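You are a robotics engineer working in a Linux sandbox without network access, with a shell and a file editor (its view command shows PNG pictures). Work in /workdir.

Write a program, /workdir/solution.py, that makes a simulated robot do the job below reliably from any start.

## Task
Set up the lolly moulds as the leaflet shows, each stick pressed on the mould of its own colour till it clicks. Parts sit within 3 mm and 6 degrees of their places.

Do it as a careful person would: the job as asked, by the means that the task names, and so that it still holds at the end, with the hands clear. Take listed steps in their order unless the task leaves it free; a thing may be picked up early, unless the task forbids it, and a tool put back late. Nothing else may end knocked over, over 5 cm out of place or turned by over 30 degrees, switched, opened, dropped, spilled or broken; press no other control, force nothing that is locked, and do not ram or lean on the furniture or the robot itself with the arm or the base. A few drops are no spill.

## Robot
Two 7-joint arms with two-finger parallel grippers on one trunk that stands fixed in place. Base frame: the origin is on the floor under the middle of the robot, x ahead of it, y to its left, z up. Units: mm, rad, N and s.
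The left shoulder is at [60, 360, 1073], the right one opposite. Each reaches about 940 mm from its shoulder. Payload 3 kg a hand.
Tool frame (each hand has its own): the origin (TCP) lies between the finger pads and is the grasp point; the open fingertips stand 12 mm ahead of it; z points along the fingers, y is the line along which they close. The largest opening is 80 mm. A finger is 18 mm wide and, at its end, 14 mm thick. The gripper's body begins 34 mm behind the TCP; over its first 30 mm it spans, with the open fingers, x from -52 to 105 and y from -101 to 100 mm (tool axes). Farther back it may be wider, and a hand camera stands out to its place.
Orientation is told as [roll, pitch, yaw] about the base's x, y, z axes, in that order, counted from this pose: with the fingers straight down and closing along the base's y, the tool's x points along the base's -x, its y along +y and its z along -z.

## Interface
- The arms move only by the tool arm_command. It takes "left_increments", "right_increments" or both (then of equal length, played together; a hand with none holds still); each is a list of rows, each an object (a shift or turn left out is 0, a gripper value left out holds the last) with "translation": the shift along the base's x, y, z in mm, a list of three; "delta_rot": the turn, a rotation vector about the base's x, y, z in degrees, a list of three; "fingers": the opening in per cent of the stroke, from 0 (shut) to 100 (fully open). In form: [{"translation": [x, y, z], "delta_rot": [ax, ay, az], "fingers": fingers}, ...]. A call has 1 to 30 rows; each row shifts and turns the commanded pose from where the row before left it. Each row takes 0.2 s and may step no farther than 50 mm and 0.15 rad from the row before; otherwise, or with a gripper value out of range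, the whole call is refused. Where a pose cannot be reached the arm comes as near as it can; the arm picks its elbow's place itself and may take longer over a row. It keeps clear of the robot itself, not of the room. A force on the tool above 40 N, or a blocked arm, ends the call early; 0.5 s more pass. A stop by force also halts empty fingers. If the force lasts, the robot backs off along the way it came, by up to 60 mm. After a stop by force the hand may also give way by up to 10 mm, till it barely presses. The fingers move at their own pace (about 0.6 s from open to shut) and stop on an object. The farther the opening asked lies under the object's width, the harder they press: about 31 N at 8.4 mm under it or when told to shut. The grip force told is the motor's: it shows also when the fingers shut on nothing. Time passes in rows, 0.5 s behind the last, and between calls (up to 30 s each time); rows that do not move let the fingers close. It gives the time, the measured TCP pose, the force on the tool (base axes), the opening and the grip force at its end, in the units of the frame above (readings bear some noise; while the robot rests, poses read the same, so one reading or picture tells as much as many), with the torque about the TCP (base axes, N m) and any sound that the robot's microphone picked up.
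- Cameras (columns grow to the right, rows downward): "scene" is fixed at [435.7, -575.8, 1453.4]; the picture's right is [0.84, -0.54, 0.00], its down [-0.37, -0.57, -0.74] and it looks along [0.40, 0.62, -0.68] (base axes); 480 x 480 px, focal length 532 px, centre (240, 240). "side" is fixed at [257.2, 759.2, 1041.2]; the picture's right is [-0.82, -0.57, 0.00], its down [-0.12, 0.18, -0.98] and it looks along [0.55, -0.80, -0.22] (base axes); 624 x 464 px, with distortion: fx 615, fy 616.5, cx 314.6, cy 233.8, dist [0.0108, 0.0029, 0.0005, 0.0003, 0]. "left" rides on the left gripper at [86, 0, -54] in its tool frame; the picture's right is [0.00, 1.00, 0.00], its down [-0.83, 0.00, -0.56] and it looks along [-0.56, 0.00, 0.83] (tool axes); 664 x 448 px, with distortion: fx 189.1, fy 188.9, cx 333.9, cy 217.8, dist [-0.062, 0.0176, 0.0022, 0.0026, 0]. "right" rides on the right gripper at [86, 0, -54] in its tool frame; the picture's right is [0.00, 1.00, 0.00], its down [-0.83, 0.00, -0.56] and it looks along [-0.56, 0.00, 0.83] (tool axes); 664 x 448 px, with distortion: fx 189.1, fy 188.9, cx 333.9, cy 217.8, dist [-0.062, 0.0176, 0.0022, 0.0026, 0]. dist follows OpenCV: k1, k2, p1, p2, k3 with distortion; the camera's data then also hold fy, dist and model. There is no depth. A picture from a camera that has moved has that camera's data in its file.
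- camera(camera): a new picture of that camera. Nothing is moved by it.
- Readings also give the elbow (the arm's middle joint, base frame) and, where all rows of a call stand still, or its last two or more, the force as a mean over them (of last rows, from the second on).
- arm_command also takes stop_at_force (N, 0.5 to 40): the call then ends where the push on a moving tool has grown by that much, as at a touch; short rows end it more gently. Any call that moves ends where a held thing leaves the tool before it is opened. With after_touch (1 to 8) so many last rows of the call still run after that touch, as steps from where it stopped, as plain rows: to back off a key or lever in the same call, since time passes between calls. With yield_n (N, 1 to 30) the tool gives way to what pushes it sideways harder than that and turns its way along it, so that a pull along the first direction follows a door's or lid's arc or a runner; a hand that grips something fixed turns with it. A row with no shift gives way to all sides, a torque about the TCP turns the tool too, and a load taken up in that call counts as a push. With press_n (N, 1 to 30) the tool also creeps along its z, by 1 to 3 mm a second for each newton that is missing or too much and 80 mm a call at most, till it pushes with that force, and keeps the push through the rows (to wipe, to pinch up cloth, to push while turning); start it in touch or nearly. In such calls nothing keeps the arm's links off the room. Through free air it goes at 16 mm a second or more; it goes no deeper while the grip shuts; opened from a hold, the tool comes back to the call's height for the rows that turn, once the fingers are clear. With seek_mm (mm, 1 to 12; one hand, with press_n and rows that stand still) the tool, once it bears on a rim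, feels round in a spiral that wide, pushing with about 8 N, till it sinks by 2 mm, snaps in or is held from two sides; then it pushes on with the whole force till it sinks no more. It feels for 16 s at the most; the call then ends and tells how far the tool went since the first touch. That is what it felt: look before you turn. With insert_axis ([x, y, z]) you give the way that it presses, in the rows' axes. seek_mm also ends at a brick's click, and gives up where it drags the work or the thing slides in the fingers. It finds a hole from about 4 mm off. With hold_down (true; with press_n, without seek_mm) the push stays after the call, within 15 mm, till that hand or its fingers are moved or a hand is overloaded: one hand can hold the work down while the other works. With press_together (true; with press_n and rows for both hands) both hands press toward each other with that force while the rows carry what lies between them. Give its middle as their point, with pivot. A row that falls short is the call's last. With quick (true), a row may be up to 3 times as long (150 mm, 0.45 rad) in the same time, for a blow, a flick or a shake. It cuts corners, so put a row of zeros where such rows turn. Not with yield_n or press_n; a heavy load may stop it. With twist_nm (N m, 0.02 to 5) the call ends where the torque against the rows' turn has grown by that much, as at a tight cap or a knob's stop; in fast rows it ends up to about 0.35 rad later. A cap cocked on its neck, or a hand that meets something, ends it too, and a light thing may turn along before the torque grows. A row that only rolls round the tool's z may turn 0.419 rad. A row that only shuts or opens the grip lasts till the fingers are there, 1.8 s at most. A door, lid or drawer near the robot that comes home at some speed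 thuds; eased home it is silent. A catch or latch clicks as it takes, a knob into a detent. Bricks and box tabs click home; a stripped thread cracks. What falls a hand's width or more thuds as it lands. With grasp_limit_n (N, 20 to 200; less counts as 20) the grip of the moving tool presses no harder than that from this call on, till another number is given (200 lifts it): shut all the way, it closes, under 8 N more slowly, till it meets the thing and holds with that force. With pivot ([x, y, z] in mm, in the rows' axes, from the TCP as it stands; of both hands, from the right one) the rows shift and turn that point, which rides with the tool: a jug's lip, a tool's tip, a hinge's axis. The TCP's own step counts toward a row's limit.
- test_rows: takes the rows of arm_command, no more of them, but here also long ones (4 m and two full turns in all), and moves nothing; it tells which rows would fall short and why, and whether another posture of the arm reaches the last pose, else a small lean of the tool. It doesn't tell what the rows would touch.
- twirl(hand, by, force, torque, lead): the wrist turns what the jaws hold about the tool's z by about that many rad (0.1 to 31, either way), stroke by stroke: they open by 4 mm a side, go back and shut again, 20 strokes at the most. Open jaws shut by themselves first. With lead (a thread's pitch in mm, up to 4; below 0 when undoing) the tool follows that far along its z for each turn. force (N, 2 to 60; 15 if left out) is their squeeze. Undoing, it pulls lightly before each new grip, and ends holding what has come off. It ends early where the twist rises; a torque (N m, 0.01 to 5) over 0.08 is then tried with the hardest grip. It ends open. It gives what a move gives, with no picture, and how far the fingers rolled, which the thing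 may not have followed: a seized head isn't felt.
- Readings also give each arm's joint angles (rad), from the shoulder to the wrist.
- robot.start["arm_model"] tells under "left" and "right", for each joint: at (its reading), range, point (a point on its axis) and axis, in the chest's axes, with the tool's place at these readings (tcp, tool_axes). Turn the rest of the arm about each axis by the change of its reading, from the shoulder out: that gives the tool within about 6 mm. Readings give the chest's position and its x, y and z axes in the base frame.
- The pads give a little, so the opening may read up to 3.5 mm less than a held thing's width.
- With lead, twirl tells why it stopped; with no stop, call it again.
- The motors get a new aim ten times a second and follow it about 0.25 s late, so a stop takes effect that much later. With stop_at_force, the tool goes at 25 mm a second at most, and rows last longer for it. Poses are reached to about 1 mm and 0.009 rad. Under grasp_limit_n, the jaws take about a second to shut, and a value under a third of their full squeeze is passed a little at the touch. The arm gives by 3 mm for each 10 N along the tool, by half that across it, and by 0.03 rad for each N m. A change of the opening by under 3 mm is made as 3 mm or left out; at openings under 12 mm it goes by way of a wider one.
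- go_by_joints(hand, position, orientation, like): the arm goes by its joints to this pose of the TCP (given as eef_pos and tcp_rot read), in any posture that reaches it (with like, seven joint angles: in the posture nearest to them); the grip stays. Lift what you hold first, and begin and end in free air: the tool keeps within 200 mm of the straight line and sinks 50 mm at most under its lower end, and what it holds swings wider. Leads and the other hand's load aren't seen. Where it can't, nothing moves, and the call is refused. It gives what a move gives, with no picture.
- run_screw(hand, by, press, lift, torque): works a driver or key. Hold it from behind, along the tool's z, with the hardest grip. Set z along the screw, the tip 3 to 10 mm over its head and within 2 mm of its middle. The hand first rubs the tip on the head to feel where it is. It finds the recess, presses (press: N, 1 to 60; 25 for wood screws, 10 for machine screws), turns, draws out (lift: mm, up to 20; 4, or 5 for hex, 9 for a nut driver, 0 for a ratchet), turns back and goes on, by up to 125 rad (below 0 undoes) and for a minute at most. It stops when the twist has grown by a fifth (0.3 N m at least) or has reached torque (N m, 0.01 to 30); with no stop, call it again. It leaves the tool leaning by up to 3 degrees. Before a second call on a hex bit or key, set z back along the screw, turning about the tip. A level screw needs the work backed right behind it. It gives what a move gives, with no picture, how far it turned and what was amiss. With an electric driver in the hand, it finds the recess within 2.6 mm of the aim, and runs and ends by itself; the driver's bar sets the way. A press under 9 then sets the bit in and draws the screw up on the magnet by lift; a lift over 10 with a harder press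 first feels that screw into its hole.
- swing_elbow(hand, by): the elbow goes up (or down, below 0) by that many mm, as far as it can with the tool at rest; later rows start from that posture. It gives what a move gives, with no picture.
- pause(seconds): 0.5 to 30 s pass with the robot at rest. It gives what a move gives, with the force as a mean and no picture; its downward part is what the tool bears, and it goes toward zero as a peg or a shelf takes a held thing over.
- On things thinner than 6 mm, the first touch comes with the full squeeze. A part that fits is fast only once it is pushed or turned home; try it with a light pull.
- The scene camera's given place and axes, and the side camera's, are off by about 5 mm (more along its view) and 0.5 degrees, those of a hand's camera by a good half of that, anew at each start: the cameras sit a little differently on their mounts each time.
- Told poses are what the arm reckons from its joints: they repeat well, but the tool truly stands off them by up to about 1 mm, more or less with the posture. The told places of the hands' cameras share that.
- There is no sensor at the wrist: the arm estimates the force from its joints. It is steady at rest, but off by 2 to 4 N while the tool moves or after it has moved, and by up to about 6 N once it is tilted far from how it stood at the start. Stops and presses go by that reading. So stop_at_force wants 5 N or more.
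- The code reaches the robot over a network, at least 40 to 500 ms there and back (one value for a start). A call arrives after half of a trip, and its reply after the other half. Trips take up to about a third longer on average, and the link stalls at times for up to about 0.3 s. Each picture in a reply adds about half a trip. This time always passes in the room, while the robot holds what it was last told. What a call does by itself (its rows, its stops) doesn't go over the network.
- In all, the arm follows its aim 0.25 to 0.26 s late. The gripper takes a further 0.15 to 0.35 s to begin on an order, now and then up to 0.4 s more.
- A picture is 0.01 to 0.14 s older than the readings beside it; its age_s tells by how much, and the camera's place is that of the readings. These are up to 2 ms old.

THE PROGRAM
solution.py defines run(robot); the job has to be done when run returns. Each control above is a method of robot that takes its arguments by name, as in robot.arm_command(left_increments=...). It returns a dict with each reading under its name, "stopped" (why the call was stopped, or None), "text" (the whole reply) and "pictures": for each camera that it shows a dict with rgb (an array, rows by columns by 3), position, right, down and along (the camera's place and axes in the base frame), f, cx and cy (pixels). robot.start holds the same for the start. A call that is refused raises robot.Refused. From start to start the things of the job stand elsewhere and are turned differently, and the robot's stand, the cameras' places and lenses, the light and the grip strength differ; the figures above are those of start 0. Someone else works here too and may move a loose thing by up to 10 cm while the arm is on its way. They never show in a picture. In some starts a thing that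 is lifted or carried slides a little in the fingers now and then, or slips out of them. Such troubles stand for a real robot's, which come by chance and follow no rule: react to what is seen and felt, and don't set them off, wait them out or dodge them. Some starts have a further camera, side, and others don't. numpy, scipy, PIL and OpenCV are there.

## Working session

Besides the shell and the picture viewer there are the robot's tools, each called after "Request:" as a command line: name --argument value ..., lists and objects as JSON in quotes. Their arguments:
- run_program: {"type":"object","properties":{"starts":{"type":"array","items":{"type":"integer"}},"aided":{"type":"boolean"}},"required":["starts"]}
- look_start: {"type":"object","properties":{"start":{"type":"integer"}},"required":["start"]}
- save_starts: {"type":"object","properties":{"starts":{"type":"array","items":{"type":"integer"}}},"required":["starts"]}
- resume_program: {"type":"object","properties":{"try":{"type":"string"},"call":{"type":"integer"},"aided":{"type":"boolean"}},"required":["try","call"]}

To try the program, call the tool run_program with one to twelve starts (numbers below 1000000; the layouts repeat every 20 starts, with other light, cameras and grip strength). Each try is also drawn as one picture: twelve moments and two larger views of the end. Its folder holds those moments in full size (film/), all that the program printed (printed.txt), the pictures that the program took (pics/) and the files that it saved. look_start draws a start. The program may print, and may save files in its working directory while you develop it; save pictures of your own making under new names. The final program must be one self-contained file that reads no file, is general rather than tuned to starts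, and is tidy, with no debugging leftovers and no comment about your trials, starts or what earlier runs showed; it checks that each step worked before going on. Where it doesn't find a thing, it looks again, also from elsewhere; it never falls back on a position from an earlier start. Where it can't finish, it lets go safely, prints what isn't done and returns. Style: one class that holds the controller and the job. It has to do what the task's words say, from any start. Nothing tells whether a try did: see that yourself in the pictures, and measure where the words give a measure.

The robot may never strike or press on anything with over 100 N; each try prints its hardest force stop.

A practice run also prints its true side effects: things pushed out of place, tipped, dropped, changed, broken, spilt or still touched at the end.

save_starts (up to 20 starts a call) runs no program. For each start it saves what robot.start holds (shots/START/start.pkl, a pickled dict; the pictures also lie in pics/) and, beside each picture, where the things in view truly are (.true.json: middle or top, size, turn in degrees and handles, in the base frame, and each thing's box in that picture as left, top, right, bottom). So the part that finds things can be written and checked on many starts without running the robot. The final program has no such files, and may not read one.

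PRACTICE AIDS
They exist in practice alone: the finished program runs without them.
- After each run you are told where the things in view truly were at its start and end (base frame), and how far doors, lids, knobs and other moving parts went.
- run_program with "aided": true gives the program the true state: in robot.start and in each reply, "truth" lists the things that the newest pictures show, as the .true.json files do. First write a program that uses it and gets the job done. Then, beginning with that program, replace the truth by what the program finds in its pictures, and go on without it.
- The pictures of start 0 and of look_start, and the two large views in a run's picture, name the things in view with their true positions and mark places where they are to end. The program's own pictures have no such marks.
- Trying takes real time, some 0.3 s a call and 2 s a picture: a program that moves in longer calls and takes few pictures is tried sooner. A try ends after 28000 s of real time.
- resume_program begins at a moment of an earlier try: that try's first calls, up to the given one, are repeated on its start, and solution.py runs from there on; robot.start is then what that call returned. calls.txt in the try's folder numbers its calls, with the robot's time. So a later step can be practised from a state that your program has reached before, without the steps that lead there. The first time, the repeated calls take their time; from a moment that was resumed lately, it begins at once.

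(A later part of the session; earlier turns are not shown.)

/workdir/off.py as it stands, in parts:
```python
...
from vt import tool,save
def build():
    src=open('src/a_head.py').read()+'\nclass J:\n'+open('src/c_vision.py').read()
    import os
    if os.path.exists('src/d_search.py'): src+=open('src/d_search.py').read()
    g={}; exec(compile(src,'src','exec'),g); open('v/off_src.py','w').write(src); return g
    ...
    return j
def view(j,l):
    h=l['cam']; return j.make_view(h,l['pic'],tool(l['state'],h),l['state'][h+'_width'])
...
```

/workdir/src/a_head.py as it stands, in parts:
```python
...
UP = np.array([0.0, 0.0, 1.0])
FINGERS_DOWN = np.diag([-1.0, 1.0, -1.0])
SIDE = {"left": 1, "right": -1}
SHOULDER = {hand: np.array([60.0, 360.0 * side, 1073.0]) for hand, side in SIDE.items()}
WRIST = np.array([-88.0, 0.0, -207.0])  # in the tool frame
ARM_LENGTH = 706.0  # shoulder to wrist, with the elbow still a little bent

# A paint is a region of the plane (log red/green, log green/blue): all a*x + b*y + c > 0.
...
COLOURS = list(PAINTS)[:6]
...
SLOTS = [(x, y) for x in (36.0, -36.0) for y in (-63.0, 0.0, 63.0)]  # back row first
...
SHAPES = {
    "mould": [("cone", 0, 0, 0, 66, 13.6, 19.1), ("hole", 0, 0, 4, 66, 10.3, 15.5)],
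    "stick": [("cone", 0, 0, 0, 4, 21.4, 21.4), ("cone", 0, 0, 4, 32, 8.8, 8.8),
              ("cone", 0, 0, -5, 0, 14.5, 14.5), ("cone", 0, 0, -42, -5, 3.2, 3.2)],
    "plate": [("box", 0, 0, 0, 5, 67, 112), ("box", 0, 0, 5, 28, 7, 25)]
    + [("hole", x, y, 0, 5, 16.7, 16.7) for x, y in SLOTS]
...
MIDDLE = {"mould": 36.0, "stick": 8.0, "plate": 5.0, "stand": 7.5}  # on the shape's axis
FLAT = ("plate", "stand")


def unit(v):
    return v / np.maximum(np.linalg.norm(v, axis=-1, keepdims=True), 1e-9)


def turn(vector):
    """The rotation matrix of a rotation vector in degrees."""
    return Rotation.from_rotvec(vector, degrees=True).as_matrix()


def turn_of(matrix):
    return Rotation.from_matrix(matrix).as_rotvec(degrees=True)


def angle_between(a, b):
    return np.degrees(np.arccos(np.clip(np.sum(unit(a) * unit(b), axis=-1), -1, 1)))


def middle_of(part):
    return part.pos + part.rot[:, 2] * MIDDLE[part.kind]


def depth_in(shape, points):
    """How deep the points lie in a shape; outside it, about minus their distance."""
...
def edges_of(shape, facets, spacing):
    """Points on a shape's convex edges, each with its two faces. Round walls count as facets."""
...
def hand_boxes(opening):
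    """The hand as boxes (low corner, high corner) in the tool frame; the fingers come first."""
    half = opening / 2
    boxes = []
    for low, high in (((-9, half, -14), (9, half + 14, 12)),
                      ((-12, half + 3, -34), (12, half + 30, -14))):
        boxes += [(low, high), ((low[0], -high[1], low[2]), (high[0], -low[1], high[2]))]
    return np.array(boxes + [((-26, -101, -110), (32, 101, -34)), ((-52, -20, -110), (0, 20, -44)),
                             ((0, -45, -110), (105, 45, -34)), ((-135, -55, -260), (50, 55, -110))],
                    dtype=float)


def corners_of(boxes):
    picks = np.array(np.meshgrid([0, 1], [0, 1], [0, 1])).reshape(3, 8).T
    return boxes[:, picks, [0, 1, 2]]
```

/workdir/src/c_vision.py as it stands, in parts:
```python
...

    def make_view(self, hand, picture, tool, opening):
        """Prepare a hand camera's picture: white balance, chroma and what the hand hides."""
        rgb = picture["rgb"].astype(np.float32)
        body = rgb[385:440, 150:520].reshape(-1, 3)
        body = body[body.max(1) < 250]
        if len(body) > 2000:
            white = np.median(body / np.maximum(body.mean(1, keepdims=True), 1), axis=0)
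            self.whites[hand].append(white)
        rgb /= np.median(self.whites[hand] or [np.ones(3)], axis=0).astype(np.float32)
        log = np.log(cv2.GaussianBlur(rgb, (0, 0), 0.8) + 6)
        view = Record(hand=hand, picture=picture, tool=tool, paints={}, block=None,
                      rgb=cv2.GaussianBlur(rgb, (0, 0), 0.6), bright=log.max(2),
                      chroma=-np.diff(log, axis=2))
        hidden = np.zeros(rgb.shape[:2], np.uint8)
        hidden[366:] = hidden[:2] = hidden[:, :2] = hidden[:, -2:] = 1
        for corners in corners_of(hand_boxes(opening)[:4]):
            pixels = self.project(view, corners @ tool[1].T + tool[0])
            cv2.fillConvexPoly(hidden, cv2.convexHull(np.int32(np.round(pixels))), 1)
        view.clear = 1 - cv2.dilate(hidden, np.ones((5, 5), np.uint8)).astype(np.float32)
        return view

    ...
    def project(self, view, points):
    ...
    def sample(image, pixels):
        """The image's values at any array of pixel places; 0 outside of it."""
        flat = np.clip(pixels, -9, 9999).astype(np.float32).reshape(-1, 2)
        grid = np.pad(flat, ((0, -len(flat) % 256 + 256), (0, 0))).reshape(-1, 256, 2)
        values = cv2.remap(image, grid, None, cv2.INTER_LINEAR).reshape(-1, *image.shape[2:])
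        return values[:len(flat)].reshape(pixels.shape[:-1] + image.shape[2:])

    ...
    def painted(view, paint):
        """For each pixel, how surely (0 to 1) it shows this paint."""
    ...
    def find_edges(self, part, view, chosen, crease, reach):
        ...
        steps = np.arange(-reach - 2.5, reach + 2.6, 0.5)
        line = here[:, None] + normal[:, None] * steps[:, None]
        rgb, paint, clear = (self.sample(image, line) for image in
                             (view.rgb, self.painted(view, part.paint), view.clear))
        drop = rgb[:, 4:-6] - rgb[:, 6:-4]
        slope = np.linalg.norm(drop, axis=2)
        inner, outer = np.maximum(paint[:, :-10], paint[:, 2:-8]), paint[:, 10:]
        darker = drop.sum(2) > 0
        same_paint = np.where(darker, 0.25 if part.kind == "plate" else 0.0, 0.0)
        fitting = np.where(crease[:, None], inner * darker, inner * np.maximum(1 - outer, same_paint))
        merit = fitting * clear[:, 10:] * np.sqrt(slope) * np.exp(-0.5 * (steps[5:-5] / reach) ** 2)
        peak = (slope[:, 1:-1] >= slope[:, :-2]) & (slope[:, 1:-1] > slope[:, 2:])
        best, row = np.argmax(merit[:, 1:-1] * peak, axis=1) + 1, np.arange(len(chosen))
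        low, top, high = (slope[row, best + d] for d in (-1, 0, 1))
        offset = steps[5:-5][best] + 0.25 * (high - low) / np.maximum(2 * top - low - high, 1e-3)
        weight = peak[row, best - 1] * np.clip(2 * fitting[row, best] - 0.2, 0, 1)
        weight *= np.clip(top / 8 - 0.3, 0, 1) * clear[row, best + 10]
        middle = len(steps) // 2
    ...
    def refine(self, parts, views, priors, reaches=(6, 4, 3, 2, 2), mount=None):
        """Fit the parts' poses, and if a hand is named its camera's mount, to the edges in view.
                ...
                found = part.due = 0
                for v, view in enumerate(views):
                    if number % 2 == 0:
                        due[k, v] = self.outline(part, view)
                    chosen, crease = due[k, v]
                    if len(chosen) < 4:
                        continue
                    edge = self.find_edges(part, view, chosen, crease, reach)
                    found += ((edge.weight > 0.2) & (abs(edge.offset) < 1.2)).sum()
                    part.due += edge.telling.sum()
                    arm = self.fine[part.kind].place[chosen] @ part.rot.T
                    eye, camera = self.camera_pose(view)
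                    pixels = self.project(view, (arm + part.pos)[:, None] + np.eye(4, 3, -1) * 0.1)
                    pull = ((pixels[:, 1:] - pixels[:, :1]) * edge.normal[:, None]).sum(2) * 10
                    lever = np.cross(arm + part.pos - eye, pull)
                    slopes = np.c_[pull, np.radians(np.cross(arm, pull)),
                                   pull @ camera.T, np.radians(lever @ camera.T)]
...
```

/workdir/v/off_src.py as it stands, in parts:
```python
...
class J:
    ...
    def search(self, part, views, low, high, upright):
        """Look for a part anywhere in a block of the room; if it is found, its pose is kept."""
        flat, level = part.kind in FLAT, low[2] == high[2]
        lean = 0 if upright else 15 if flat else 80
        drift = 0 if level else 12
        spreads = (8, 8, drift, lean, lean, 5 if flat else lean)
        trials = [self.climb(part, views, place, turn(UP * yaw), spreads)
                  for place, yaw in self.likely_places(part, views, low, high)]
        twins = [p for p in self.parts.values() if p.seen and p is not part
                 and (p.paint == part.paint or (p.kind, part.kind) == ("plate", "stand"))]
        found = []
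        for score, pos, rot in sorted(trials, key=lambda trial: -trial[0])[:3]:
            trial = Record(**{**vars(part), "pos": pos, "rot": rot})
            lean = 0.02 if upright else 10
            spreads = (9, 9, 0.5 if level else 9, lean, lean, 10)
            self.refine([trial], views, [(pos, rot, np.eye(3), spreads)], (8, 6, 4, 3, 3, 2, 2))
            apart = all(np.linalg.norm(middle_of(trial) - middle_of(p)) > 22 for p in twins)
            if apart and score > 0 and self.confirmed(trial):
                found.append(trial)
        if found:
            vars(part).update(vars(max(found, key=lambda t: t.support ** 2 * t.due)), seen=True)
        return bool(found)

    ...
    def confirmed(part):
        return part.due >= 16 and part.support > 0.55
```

```bash
cd /workdir && python - <<'E'
s=open('src/a_head.py').read()
s=s.replace('''WRIST = np.array([-88.0, 0.0, -207.0])  # in the tool frame
ARM_LENGTH = 706.0  # shoulder to wrist, with the elbow still a little bent
''','''ARM_LENGTH = 708.0  # shoulder to wrist, with the elbow still a little bent
ROOM = np.array([[520.0, -560.0, 640.0], [1000.0, 560.0, 880.0]])  # where things are looked for
''')
s=s.replace('''FLAT = ("plate", "stand")
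''','''FLAT = ("plate", "stand")
PLATE_SEAT, MOULD_SEAT, MOULD_HEIGHT = 36.0, 8.0, 66.0  # the seats count from the stand's foot

# Where a part may be held: height on its axis, width there, opening for it and a cost.
HOLDS = {
    "plate": [(23, 50, 66, 0)],
    "mould": [(57, 37.6, 52, 0), (57, 37.6, 45, 4), (45, 35.6, 48, 6)],
    "stick": [(22, 17.6, 34, 0), (22, 17.6, 26, 4), (2, 42.8, 52, 25), (-26, 6.4, 18, 30)],
}
''')
s=s.replace("((-135, -55, -260), (50, 55, -110))","((-55, -55, -260), (55, 55, -110))")
s+='''
def tool_rot(heading, lean):
    """Fingers down and leaning on along the heading, with the camera on the far side."""
    angles = np.stack(np.broadcast_arrays(heading, -lean, 180.0), axis=-1)
    return Rotation.from_euler("ZYZ", angles, degrees=True).as_matrix() @ FINGERS_DOWN


def swing_between(a, b):
    """The shortest turn from direction a to direction b, as a rotation vector."""
    return unit(np.cross(a, b)) * angle_between(a, b)[..., None]


def bearing(hand, pos):
    return np.degrees(np.arctan2(pos[..., 1] - SHOULDER[hand][1], pos[..., 0] - SHOULDER[hand][0]))


def swing_and_roll(hand, pos, rot):
    """A tool's lean and its roll about the fingers, counted as the last joint counts it."""
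    swing = swing_between(-UP, rot[..., 2])
    level = turn(-swing) @ rot @ FINGERS_DOWN
    twist = np.degrees(np.arctan2(level[..., 1, 0], level[..., 0, 0]))
    return swing, (SIDE[hand] * (twist - bearing(hand, pos)) + 225) % 360 - 225


def poses_between(hand, start, end, step, turn_step):
    """Poses along a straight move, rolling the way round that the wrist allows."""
    (swing0, roll0), (swing1, roll1) = (swing_and_roll(hand, *pose) for pose in (start, end))
    twist0, twist1 = (bearing(hand, pose[0]) + SIDE[hand] * roll
                      for pose, roll in ((start, roll0), (end, roll1)))
    arc = np.linalg.norm(swing1 - swing0) + abs(twist1 - twist0)
    count = int(max(np.linalg.norm(end[0] - start[0]) / step, arc / turn_step)) + 1
    return [(start[0] + s * (end[0] - start[0]), turn(swing0 + s * (swing1 - swing0))
             @ turn(UP * (twist0 + s * (twist1 - twist0))) @ FINGERS_DOWN)
            for s in np.arange(1, count + 1) / count]


def wrist_of(hand, pos, rot):
    fingers = rot[..., 2]
    flange = pos - 207 * fingers
    back = (SHOULDER[hand] - flange) * [1, 1, 0]
    return flange + 88 * unit(back - fingers * np.sum(back * fingers, axis=-1, keepdims=True))


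def strain(hand, pos, rot):
    """How awkward tool poses are for an arm; infinite where it cannot take them."""
    stretch = np.linalg.norm(wrist_of(hand, pos, rot) - SHOULDER[hand], axis=-1)
    swing, roll = swing_and_roll(hand, pos, rot)
    possible = (stretch < ARM_LENGTH) & (abs(roll + 45) < 158) & (rot[..., 2, 2] < -0.15)
    possible &= abs(pos[..., 1]) < ROOM[1, 1] - 30
    steep = np.maximum(np.linalg.norm(swing, axis=-1) - 50, 0)
    cost = 0.5 * np.maximum(stretch - 690, 0) + 0.08 * abs(roll + 178 - steep) + 0.3 * steep
    return np.where(possible, cost, np.inf)

'''
open('src/a_head.py','w').write(s)
E
cat > src/b_arm.py <<'E'

class LollyMoulds:
    """Finds the parts, reads the leaflet and puts the set together, checking every step."""

    def __init__(self, robot):
        self.robot, self.state = robot, robot.start
        self.rng = np.random.default_rng(0)
        self.fine, self.coarse, self.skin = (
            {kind: edges_of(shape, *grain) for kind, shape in SHAPES.items()}
            for grain in ((36, 6), (12, 16), (18, 10)))
        things = [("plate", "plate", "white"), ("stand", "stand", "grey")]
        things += [(f"{c} {kind}", kind, c) for kind in ("mould", "stick") for c in COLOURS]
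        self.parts = {name: Record(name=name, kind=kind, paint=paint, pos=np.zeros(3), rot=np.eye(3),
                                   seen=False, clicked=False, support=0, due=0, home=None)
                      for name, kind, paint in things}
        self.plate, self.stand = self.parts["plate"], self.parts["stand"]
        self.whites = {hand: [] for hand in SIDE}
        self.mounts = {hand: (np.zeros(3), np.eye(3)) for hand in SIDE}
        self.slack = 2.8  # pixels by which an edge may miss; less once the cameras are calibrated
        self.slots = {}  # colour: place on the stand, as the leaflet shows it
        self.floor = ROOM[1, 2]  # the height of the work top; out of caution high until it is seen
        self.rack = np.zeros((0, 3))
        self.work_area = None
        self.hand = None  # the hand that is out over the work top
        self.held = None  # what it holds and how

    # ------------------------------------------------------------------ moving

    def tool(self):
        """The working hand's measured position and rotation."""
        angles = self.state[f"{self.hand}_tcp_rot"]
        return (np.array(self.state[f"{self.hand}_eef_pos"], dtype=float),
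                Rotation.from_euler("xyz", angles).as_matrix() @ FINGERS_DOWN)

    def width(self):
        return self.state[f"{self.hand}_width"]

    def rows_through(self, hand, start, poses, step, turn_step):
        rows, last = [], start
        for end in poses:
            for pose in poses_between(hand, last, end, step, turn_step):
                rows.append({"translation": (pose[0] - last[0]).tolist(),
                             "delta_rot": turn_of(pose[1] @ last[1].T).tolist()})
                last = pose
        return rows

    def command(self, rows, **options):
        """Play rows. True if they ran to their end, False at a touch that was asked for."""
        for first in range(0, len(rows), 30):
            self.state = self.robot.arm_command(
                **{f"{self.hand}_increments": rows[first:first + 30]}, **options)
            stopped = self.state["stopped"]
            if self.held and self.width() < self.held.width - 4.5:
                lost, self.held = self.held.part, None
                lost.seen = False
                raise RuntimeError(f"the {lost.name} left the fingers")
            if stopped and "as was asked" not in str(stopped):
                raise RuntimeError(f"the {self.hand} hand was stopped: {stopped}")
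            if stopped:
                return False
        return True

    def move(self, *poses, step=40.0, opening=None, **options):
        rows = self.rows_through(self.hand, self.tool(), poses, step, 7.5)
        if opening is not None:
            rows[0]["fingers"] = opening / 0.8
        return self.command(rows, **options)

    def settle(self, pose):
        """Take out the small error that a move leaves."""
        for _ in range(2):
            pos, rot = self.tool()
            if np.linalg.norm(pos - pose[0]) > 0.45 or np.linalg.norm(turn_of(rot @ pose[1].T)) > 0.3:
                self.move(pose, step=10)

    def grip(self, opening):
        self.command([{"fingers": opening / 0.8}])

    def can_reach(self, hand, poses):
        working, self.hand = self.hand, hand
        rows = self.rows_through(hand, self.tool(), poses, 150, 25)
        self.hand = working
        try:
            return "fall short" not in self.robot.test_rows(**{f"{hand}_increments": rows})["text"]
        except self.robot.Refused:
            return False

    def obstacles(self, but=None):
        clouds = [self.skin[part.kind].place @ part.rot.T + part.pos
                  for part in self.parts.values() if part.seen and part is not but]
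        return np.concatenate(clouds + [self.rack])

    def clearance(self, hand, poses, opening, points, floor, held=None):
        """The least gap that the hand, and what it holds, leaves to the points and the floor."""
        boxes = hand_boxes(opening)
        corners = corners_of(boxes).reshape(-1, 3)
        gap = np.inf
        for pos, rot in poses:
            wrist = wrist_of(hand, pos, rot)
            local = (points[points[:, 2] > pos[2] - 130] - pos) @ rot
            outside = np.maximum(boxes[:, 0] - local[:, None], local[:, None] - boxes[:, 1])
            gap = min(gap, outside.max(2).min(initial=99), (corners @ rot[2]).min() + pos[2] - floor,
                      np.linalg.norm(points - wrist, axis=1).min(initial=999) - 62,
                      wrist[2] - 62 - floor)
            if held:
                solid = [piece for piece in SHAPES[held.part.kind] if piece[0] != "hole"]
                gap = min(gap, -depth_in(solid, (local - held.pos) @ held.rot).max(initial=-99))
        return gap

    def travel(self, pose, opening=None):
        """Go to a pose, rising on the way as far as it takes to pass over everything."""
        start = self.tool()
        points = self.obstacles(but=self.held and self.held.part)
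        widest = max(self.width(), opening or 0)
        for level in min(start[0][2], pose[0][2]) + np.arange(0, 200, 8):
            ends = [(pos + UP * max(level - pos[2], 0), rot) for pos, rot in (start, pose)]
            across = ends[:1] + poses_between(self.hand, *ends, 15, 10)
            if self.clearance(self.hand, across, widest, points, self.floor, self.held) > 12:
                break
        self.move(*ends, pose, opening=opening)
        if np.linalg.norm(self.tool()[0] - pose[0]) > 6:
            self.move(pose)
        if np.linalg.norm(self.tool()[0] - pose[0]) > 6:
            raise RuntimeError(f"the {self.hand} hand fell short of its aim")

    def park(self):
        """Draw the working hand back to its own side, up and clear of the table."""
        if self.hand:
            pos, rot = self.tool()
            rest = np.array([520.0, 300.0 * SIDE[self.hand], 1050.0])
            if pos[0] < 560:  # sideways first, away from whatever stands beside the robot
                self.move((np.array([pos[0], *rest[1:]]), rot), (rest, rot))
            self.travel((rest, tool_rot(0, 15)), opening=80)
        self.hand = None

    def use(self, hand):
        if hand != self.hand:
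            self.park()
            self.hand = hand

E
python - <<'E'
s=open('/workdir/src/c_vision.py').read()
s=s.replace('''    def make_view(self''','''    def look(self):
        picture = self.robot.camera(camera=self.hand)["pictures"][self.hand]
        return self.make_view(self.hand, picture, self.tool(), self.width())

    def look_at(self, target, around, lean, distance):
        """A picture of a spot from a given side, or from as near to that as the arm gets."""
        rot = tool_rot(bearing(self.hand, target) + SIDE[self.hand] * around, lean)
        pos = target - rot @ ([86, 0, -54] + distance * np.array([-0.42, 0, 0.91]))
        pos[1:] = np.clip(pos[1], -450, 450), max(pos[2], self.floor + 150)
        while np.linalg.norm(wrist_of(self.hand, pos, rot) - SHOULDER[self.hand]) > ARM_LENGTH - 12:
            pos += 5 * unit((SHOULDER[self.hand] - pos) * [1, 1, 0])
        self.travel((pos, rot), opening=80)
        return self.look()

    def make_view(self''')
s=s.replace("abs(edge.offset) < 1.2","abs(edge.offset) < self.slack")
s=s.replace('''        same_paint = np.where(darker, 0.25 if part.kind == "plate" else 0.0, 0.0)
''','''        same_paint = 0.25 * darker * (part.kind == "plate")  # the stand shows through its holes
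''')
open('/workdir/src/c_vision.py','w').write(s)
s=open('/workdir/src/d_search.py').read()
s=s.replace("(8, 6, 4, 3, 3, 2, 2))","(8, 6, 4, 3, 3, 3))")
s+='''    def track(self, part, views, spreads=None):
        """Fit a part near where it was last seen. If it is not there, nothing changes."""
        if spreads is None:  # it stays at its height, and a standing part stays upright
            lean = 0.02 if lean_of(part) < 0.5 else 0.5
            spreads = (6, 6, 0.12, lean, lean, 4)
        trial = Record(**vars(part))
        self.refine([trial], views, [(part.pos, part.rot, np.eye(3), spreads)], (7, 4, 3, 2, 2))
        part.due = trial.due
        if self.confirmed(trial):
            vars(part).update(vars(trial))
        return self.confirmed(trial)

    def follow(self, part, view):
        """Track a part; if it was pushed aside, find it again at the same height."""
        if self.track(part, [view]):
            return True
        middle, around = middle_of(part), np.array([130, 130, 0])
        return lean_of(part) < 0.5 and self.search(part, [view], middle - around, middle + around, True)

    def study(self, part):
        """Measure a part's whole pose in close pictures from three sides."""
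        self.use(self.nearer_hand(part.pos))
        views = [self.look_at(middle_of(part), *side) for side in CLOSE_LOOKS]
        middle = middle_of(part)
        part.seen = (self.track(part, views, (6, 6, 6, 8, 8, 8))
                     or self.search(part, views, middle - [120, 120, 45], middle + [120, 120, 45], False))
        for other in self.parts.values():
            if other is not part and other.seen and not self.is_covered(other):
                other.seen = self.track(other, views) or other.due < 80
        if part.seen and lean_of(part) < 2:
            part.rot = turn(swing_between(part.rot[:, 2], UP)) @ part.rot
            self.track(part, views, (3, 3, 3, 0.02, 0.02, 3))

    def nearer_hand(self, place):
        if self.hand and abs(place[1]) < 70:
            return self.hand
        return "left" if place[1] > 0 else "right"

    def is_covered(self, part):
        """Whether so much was put on a part that its outline tells little."""
        if part.kind == "mould":
            return self.parts[f"{part.paint} stick"].clicked
        return part is self.stand and self.plate.pos[2] > self.floor + 8

    def find_again(self, part):
        """Look for a lost part round where it was last, then over the whole work top."""
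        low, high = np.c_[ROOM[:, :2], [self.floor - 10, self.floor + 100]]
        spots = [np.array([x, y, self.floor]) for x in (720, 850) for y in (-400, -130, 130, 400)]
        last = np.r_[part.pos[:2], self.floor]
        for spot in [last] + sorted(spots, key=lambda spot: np.linalg.norm(spot - last)):
            self.use(self.nearer_hand(spot))
            views = [self.look_at(spot, around, lean, 300) for around, lean, _ in CLOSE_LOOKS]
            near = np.array([260, 260, 999])
            if self.search(part, views, np.maximum(low, spot - near), np.minimum(high, spot + near), False):
                self.study(part)
                if part.seen:
                    return
        raise RuntimeError(f"the {part.name} is nowhere to be seen")

    # ------------------------------------------------------------------ getting to know the scene

    def survey(self):
        """Find all the parts from high up, then calibrate each camera on them from close by."""
        views = {hand: [] for hand in SIDE}
        for hand in SIDE:
            self.hand = hand
            self.park()
        for high_looks in HIGH_LOOKS:
            for hand, side in SIDE.items():
                self.use(hand)
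                for x, y, heading, lean in high_looks:
                    self.travel((np.array([x, y * side, 1000.0]), tool_rot(heading * side, lean)))
                    views[hand].append(self.look())
            for part in self.parts.values():
                found = []
                for hand in SIDE:
                    trial = Record(**vars(part))
                    if not part.seen and self.search(trial, views[hand][-3:], *ROOM, True):
                        found.append(trial)
                if found:
                    vars(part).update(vars(max(found, key=lambda t: t.support ** 2 * t.due)))
            if all(part.seen for part in self.parts.values()):
                break
        if not (self.stand.seen and self.plate.seen):
            raise RuntimeError("the stand and the plate were not both found")
        self.floor = self.stand.pos[2]
        for hand in reversed(SIDE):
            self.calibrate(hand, views[hand])
        self.slack = 1.3
        self.map_furniture()

    def calibrate(self, hand, views):
        """Find how a camera sits on its hand: only then do the views of the parts agree."""
        parts = [part for part in self.parts.values() if part.seen
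                 and (part is self.stand or part.pos[1] * SIDE[hand] > 0)]
        centre = (np.mean([middle_of(part) for part in parts], axis=0) * 2 + self.stand.pos) / 3
        self.use(hand)
        views = views + [self.look_at(centre, *side) for side in CALIBRATION_LOOKS]
        for reaches in ((8, 6, 5, 4), (3, 3, 2, 2)):
            priors = [(p.pos, p.rot, np.eye(3), (30, 30, 30, 0.02, 0.02, 10)) for p in parts]
            self.refine(parts, views, priors, reaches, mount=hand)
        tag = np.array([[-75.0, y, 6] for y in range(-36, 37, 4)])
        red = [sum(self.sample(self.painted(view, "red"), self.project(
            view, tag * [end, 1, 1] @ self.stand.rot.T + self.stand.pos)).sum() for view in views)
            for end in (1, -1)]
        if red[1] > red[0]:  # the stand's x axis points away from its red tag
            self.stand.rot = self.stand.rot @ turn(UP * 180)

    def map_furniture(self):
        """Note the work top's height, the rack round the sticks and the area that things stand on."""
        seen = [part for part in self.parts.values() if part.seen]
        for part in seen:
            part.home = part.pos.copy()
        self.floor = np.median([part.pos[2] for part in seen if part.kind != "stick"])
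        sticks = np.array([part.pos for part in seen if part.kind == "stick"], dtype=np.float32)
        if len(sticks):
            centre, sides, yaw = cv2.minAreaRect(sticks[:, :2].copy())
            x, y = np.meshgrid(*(np.linspace(-1, 1, int(s / 11) + 8) * (s / 2 + 39) for s in sides))
            top = np.c_[x.ravel(), y.ravel(), np.zeros(x.size)]
            self.rack = top @ turn(UP * yaw).T + [*centre, np.median(sticks[:, 2])]
        self.work_area = cv2.convexHull(np.float32(self.obstacles()[:, :2]))

    def maps_in(self, view):
        """The leaflet's plan from above: six dots of six colours in two rows, a red bar in front."""
        dots = []
        for number, colour in enumerate(COLOURS):
            mask = np.uint8(self.painted(view, colour) * view.clear > 0.35)
            _, _, stats, centres = cv2.connectedComponentsWithStats(mask)
            dots += [(*centre, area, number) for centre, (_, _, w, h, area) in zip(centres, stats)
                     if 8 <= area <= 1200 and area > 0.4 * w * h and max(w, h) < 2.5 * min(w, h)]
        if len(dots) < 6:
            return []
        dots = np.array(dots)
        lattice = np.array([(1, column, row) for row in (0, 1) for column in (2, 1, 0)], dtype=float)
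        paper = np.maximum(self.painted(view, "white"), self.painted(view, "grey"))
        maps = {}
        for corner in dots[:, :2]:
            steps = dots[np.argsort(np.linalg.norm(dots[:, :2] - corner, axis=1))[1:7], :2] - corner
            for right, down in ((a, b) for a in steps for b in steps):
                if right[0] * down[1] - right[1] * down[0] < 0.35 * (right @ right + down @ down):
                    continue
                places = lattice @ [corner, right, down]
                six = np.linalg.norm(dots[:, None, :2] - places, axis=2).argmin(0)
                frame = np.linalg.lstsq(lattice, dots[six, :2], rcond=None)[0]
                miss = np.linalg.norm(lattice @ frame - dots[six, :2], axis=1).max()
                between = np.array([(1, 0.5, 0.5), (1, 1.5, 0.5)]) @ frame
                bar = np.array([[(1, u, v) for u in (0.7, 1, 1.3)] for v in np.arange(1.45, 1.9, 0.05)])
                redness = self.sample(view.chroma @ np.float32([1, -1]), bar @ frame).min(1).max()
                if (len(set(dots[six, 3])) == 6 and miss < 0.15 * np.linalg.norm(right)
                        and self.sample(paper, between).min() > 0.3 and redness > 0.3):
                    maps[tuple(six)] = tuple(COLOURS[int(number)] for number in dots[six, 3])
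        return list(maps.values())

    def read_leaflet(self):
        """Read which colour goes where, until two pictures agree. The rows run right to left."""
        votes = {}
        for x, y, z, heading, lean in LEAFLET_LOOKS:
            self.use(self.nearer_hand(np.array([x, y])))
            self.travel((np.array([x, y, self.floor + z]), tool_rot(heading, lean)), opening=80)
            for colours in set(self.maps_in(self.look())):
                votes[colours] = votes.get(colours, 0) + 1
            counts = sorted([0, 0, *votes.values()])
            if counts[-1] >= counts[-2] + 2:
                break
        if not votes:
            raise RuntimeError("the leaflet's plan could not be read")
        self.slots = dict(zip(max(votes, key=votes.get), SLOTS))

'''
open('/workdir/src/d_search.py','w').write(s)
s=open('/workdir/src/a_head.py').read()
s=s.replace('''

def unit(v)''','''
# Viewpoints. High: x, y, heading and lean of the left hand, in rounds; the right mirrors them.
HIGH_LOOKS = [[(680, 330, 10, 30), (760, 240, -5, 34), (700, 130, -30, 30)],
              [(600, 420, 15, 35), (760, 380, 20, 28), (640, 250, 10, 20)],
              [(620, 160, -10, 35), (760, 120, -15, 30), (680, 20, -30, 30)]]
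# At a spot: degrees round it, lean and distance.
CALIBRATION_LOOKS = [(-15, 6, 230), (55, 8, 230), (45, 48, 230), (-10, 50, 230)]
CLOSE_LOOKS = [(0, 8, 200), (45, 42, 200), (-18, 45, 200)]
# Towards the back of the table: x, y, height over it, heading and lean.
LEAFLET_LOOKS = [(860, -120, 190, 5, 62), (870, -80, 170, 10, 66), (860, -220, 190, 0, 62),
                 (860, 0, 190, 15, 62), (860, 110, 190, -10, 62), (860, 260, 190, 0, 62),
                 (850, 400, 190, 10, 62), (850, -380, 190, -10, 62)]


def unit(v)''',1)
s=s.replace('''def middle_of(''','''def lean_of(part):
    return angle_between(part.rot[:, 2], UP)


def middle_of(''',1)
open('/workdir/src/a_head.py','w').write(s)
s=open('/workdir/off.py').read()
a=s.index('def build'); b=s.index('def view(')
s=s[:a]+'''def source():
    import glob
    return ''.join(open(f).read() for f in sorted(glob.glob('/workdir/src/[a-z]_*.py')))
G={}; open('v/off_src.py','w').write(source()); exec(compile(source(),'v/off_src.py','exec'),G); globals().update({k:v for k,v in G.items() if not k.startswith('__')})
def new():
    return LollyMoulds(Record(start={}))
'''+s[b:]
open('/workdir/off.py','w').write(s)
E
cat > t4.py <<'E'
from off import *
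import collections
for s in range(1,13):
    L=pickle.load(open(f'runs/007_start{s}/log.pkl','rb'))
    j=new(); t0=time.time()
    print(s,[(i,[''.join(c[0] for c in m) for m in j.maps_in(view(j,L[i]))]) for i in range(10) if j.maps_in(view(j,L[i]))],round(time.time()-t0,1))
E
python t4.py
```

```text
1 [(4, ['pobgyr']), (5, ['pobgyr']), (6, ['pobgyr'])] 0.8
2 [(4, ['pobgyr']), (5, ['pobgyr']), (6, ['pobgyr']), (9, ['pobgyr'])] 0.9
3 [(4, ['pobgyr']), (6, ['pobgyr']), (9, ['pobgyr'])] 0.7
4 [(4, ['pobgyr']), (5, ['pobgyr']), (6, ['pobgyr']), (9, ['pobgyr'])] 0.8
5 [(4, ['pobgyr']), (5, ['pobgyr']), (6, ['pobgyr']), (9, ['pobgyr'])] 0.8
6 [(0, ['pobgyr']), (5, ['pobgyr']), (6, ['pobgyr']), (9, ['pobgyr'])] 0.8
7 [(4, ['pobgyr']), (5, ['pobgyr']), (9, ['pobgyr'])] 0.7
8 [(6, ['pobgyr'])] 0.5
9 [(9, ['pobgyr'])] 0.5
10 [(5, ['pobgyr']), (6, ['pobgyr']), (9, ['pobgyr'])] 0.7
11 [(4, ['pobgyr']), (5, ['pobgyr']), (6, ['pobgyr']), (9, ['pobgyr'])] 0.7
12 [(5, ['pobgyr']), (6, ['pobgyr'])] 0.6
```

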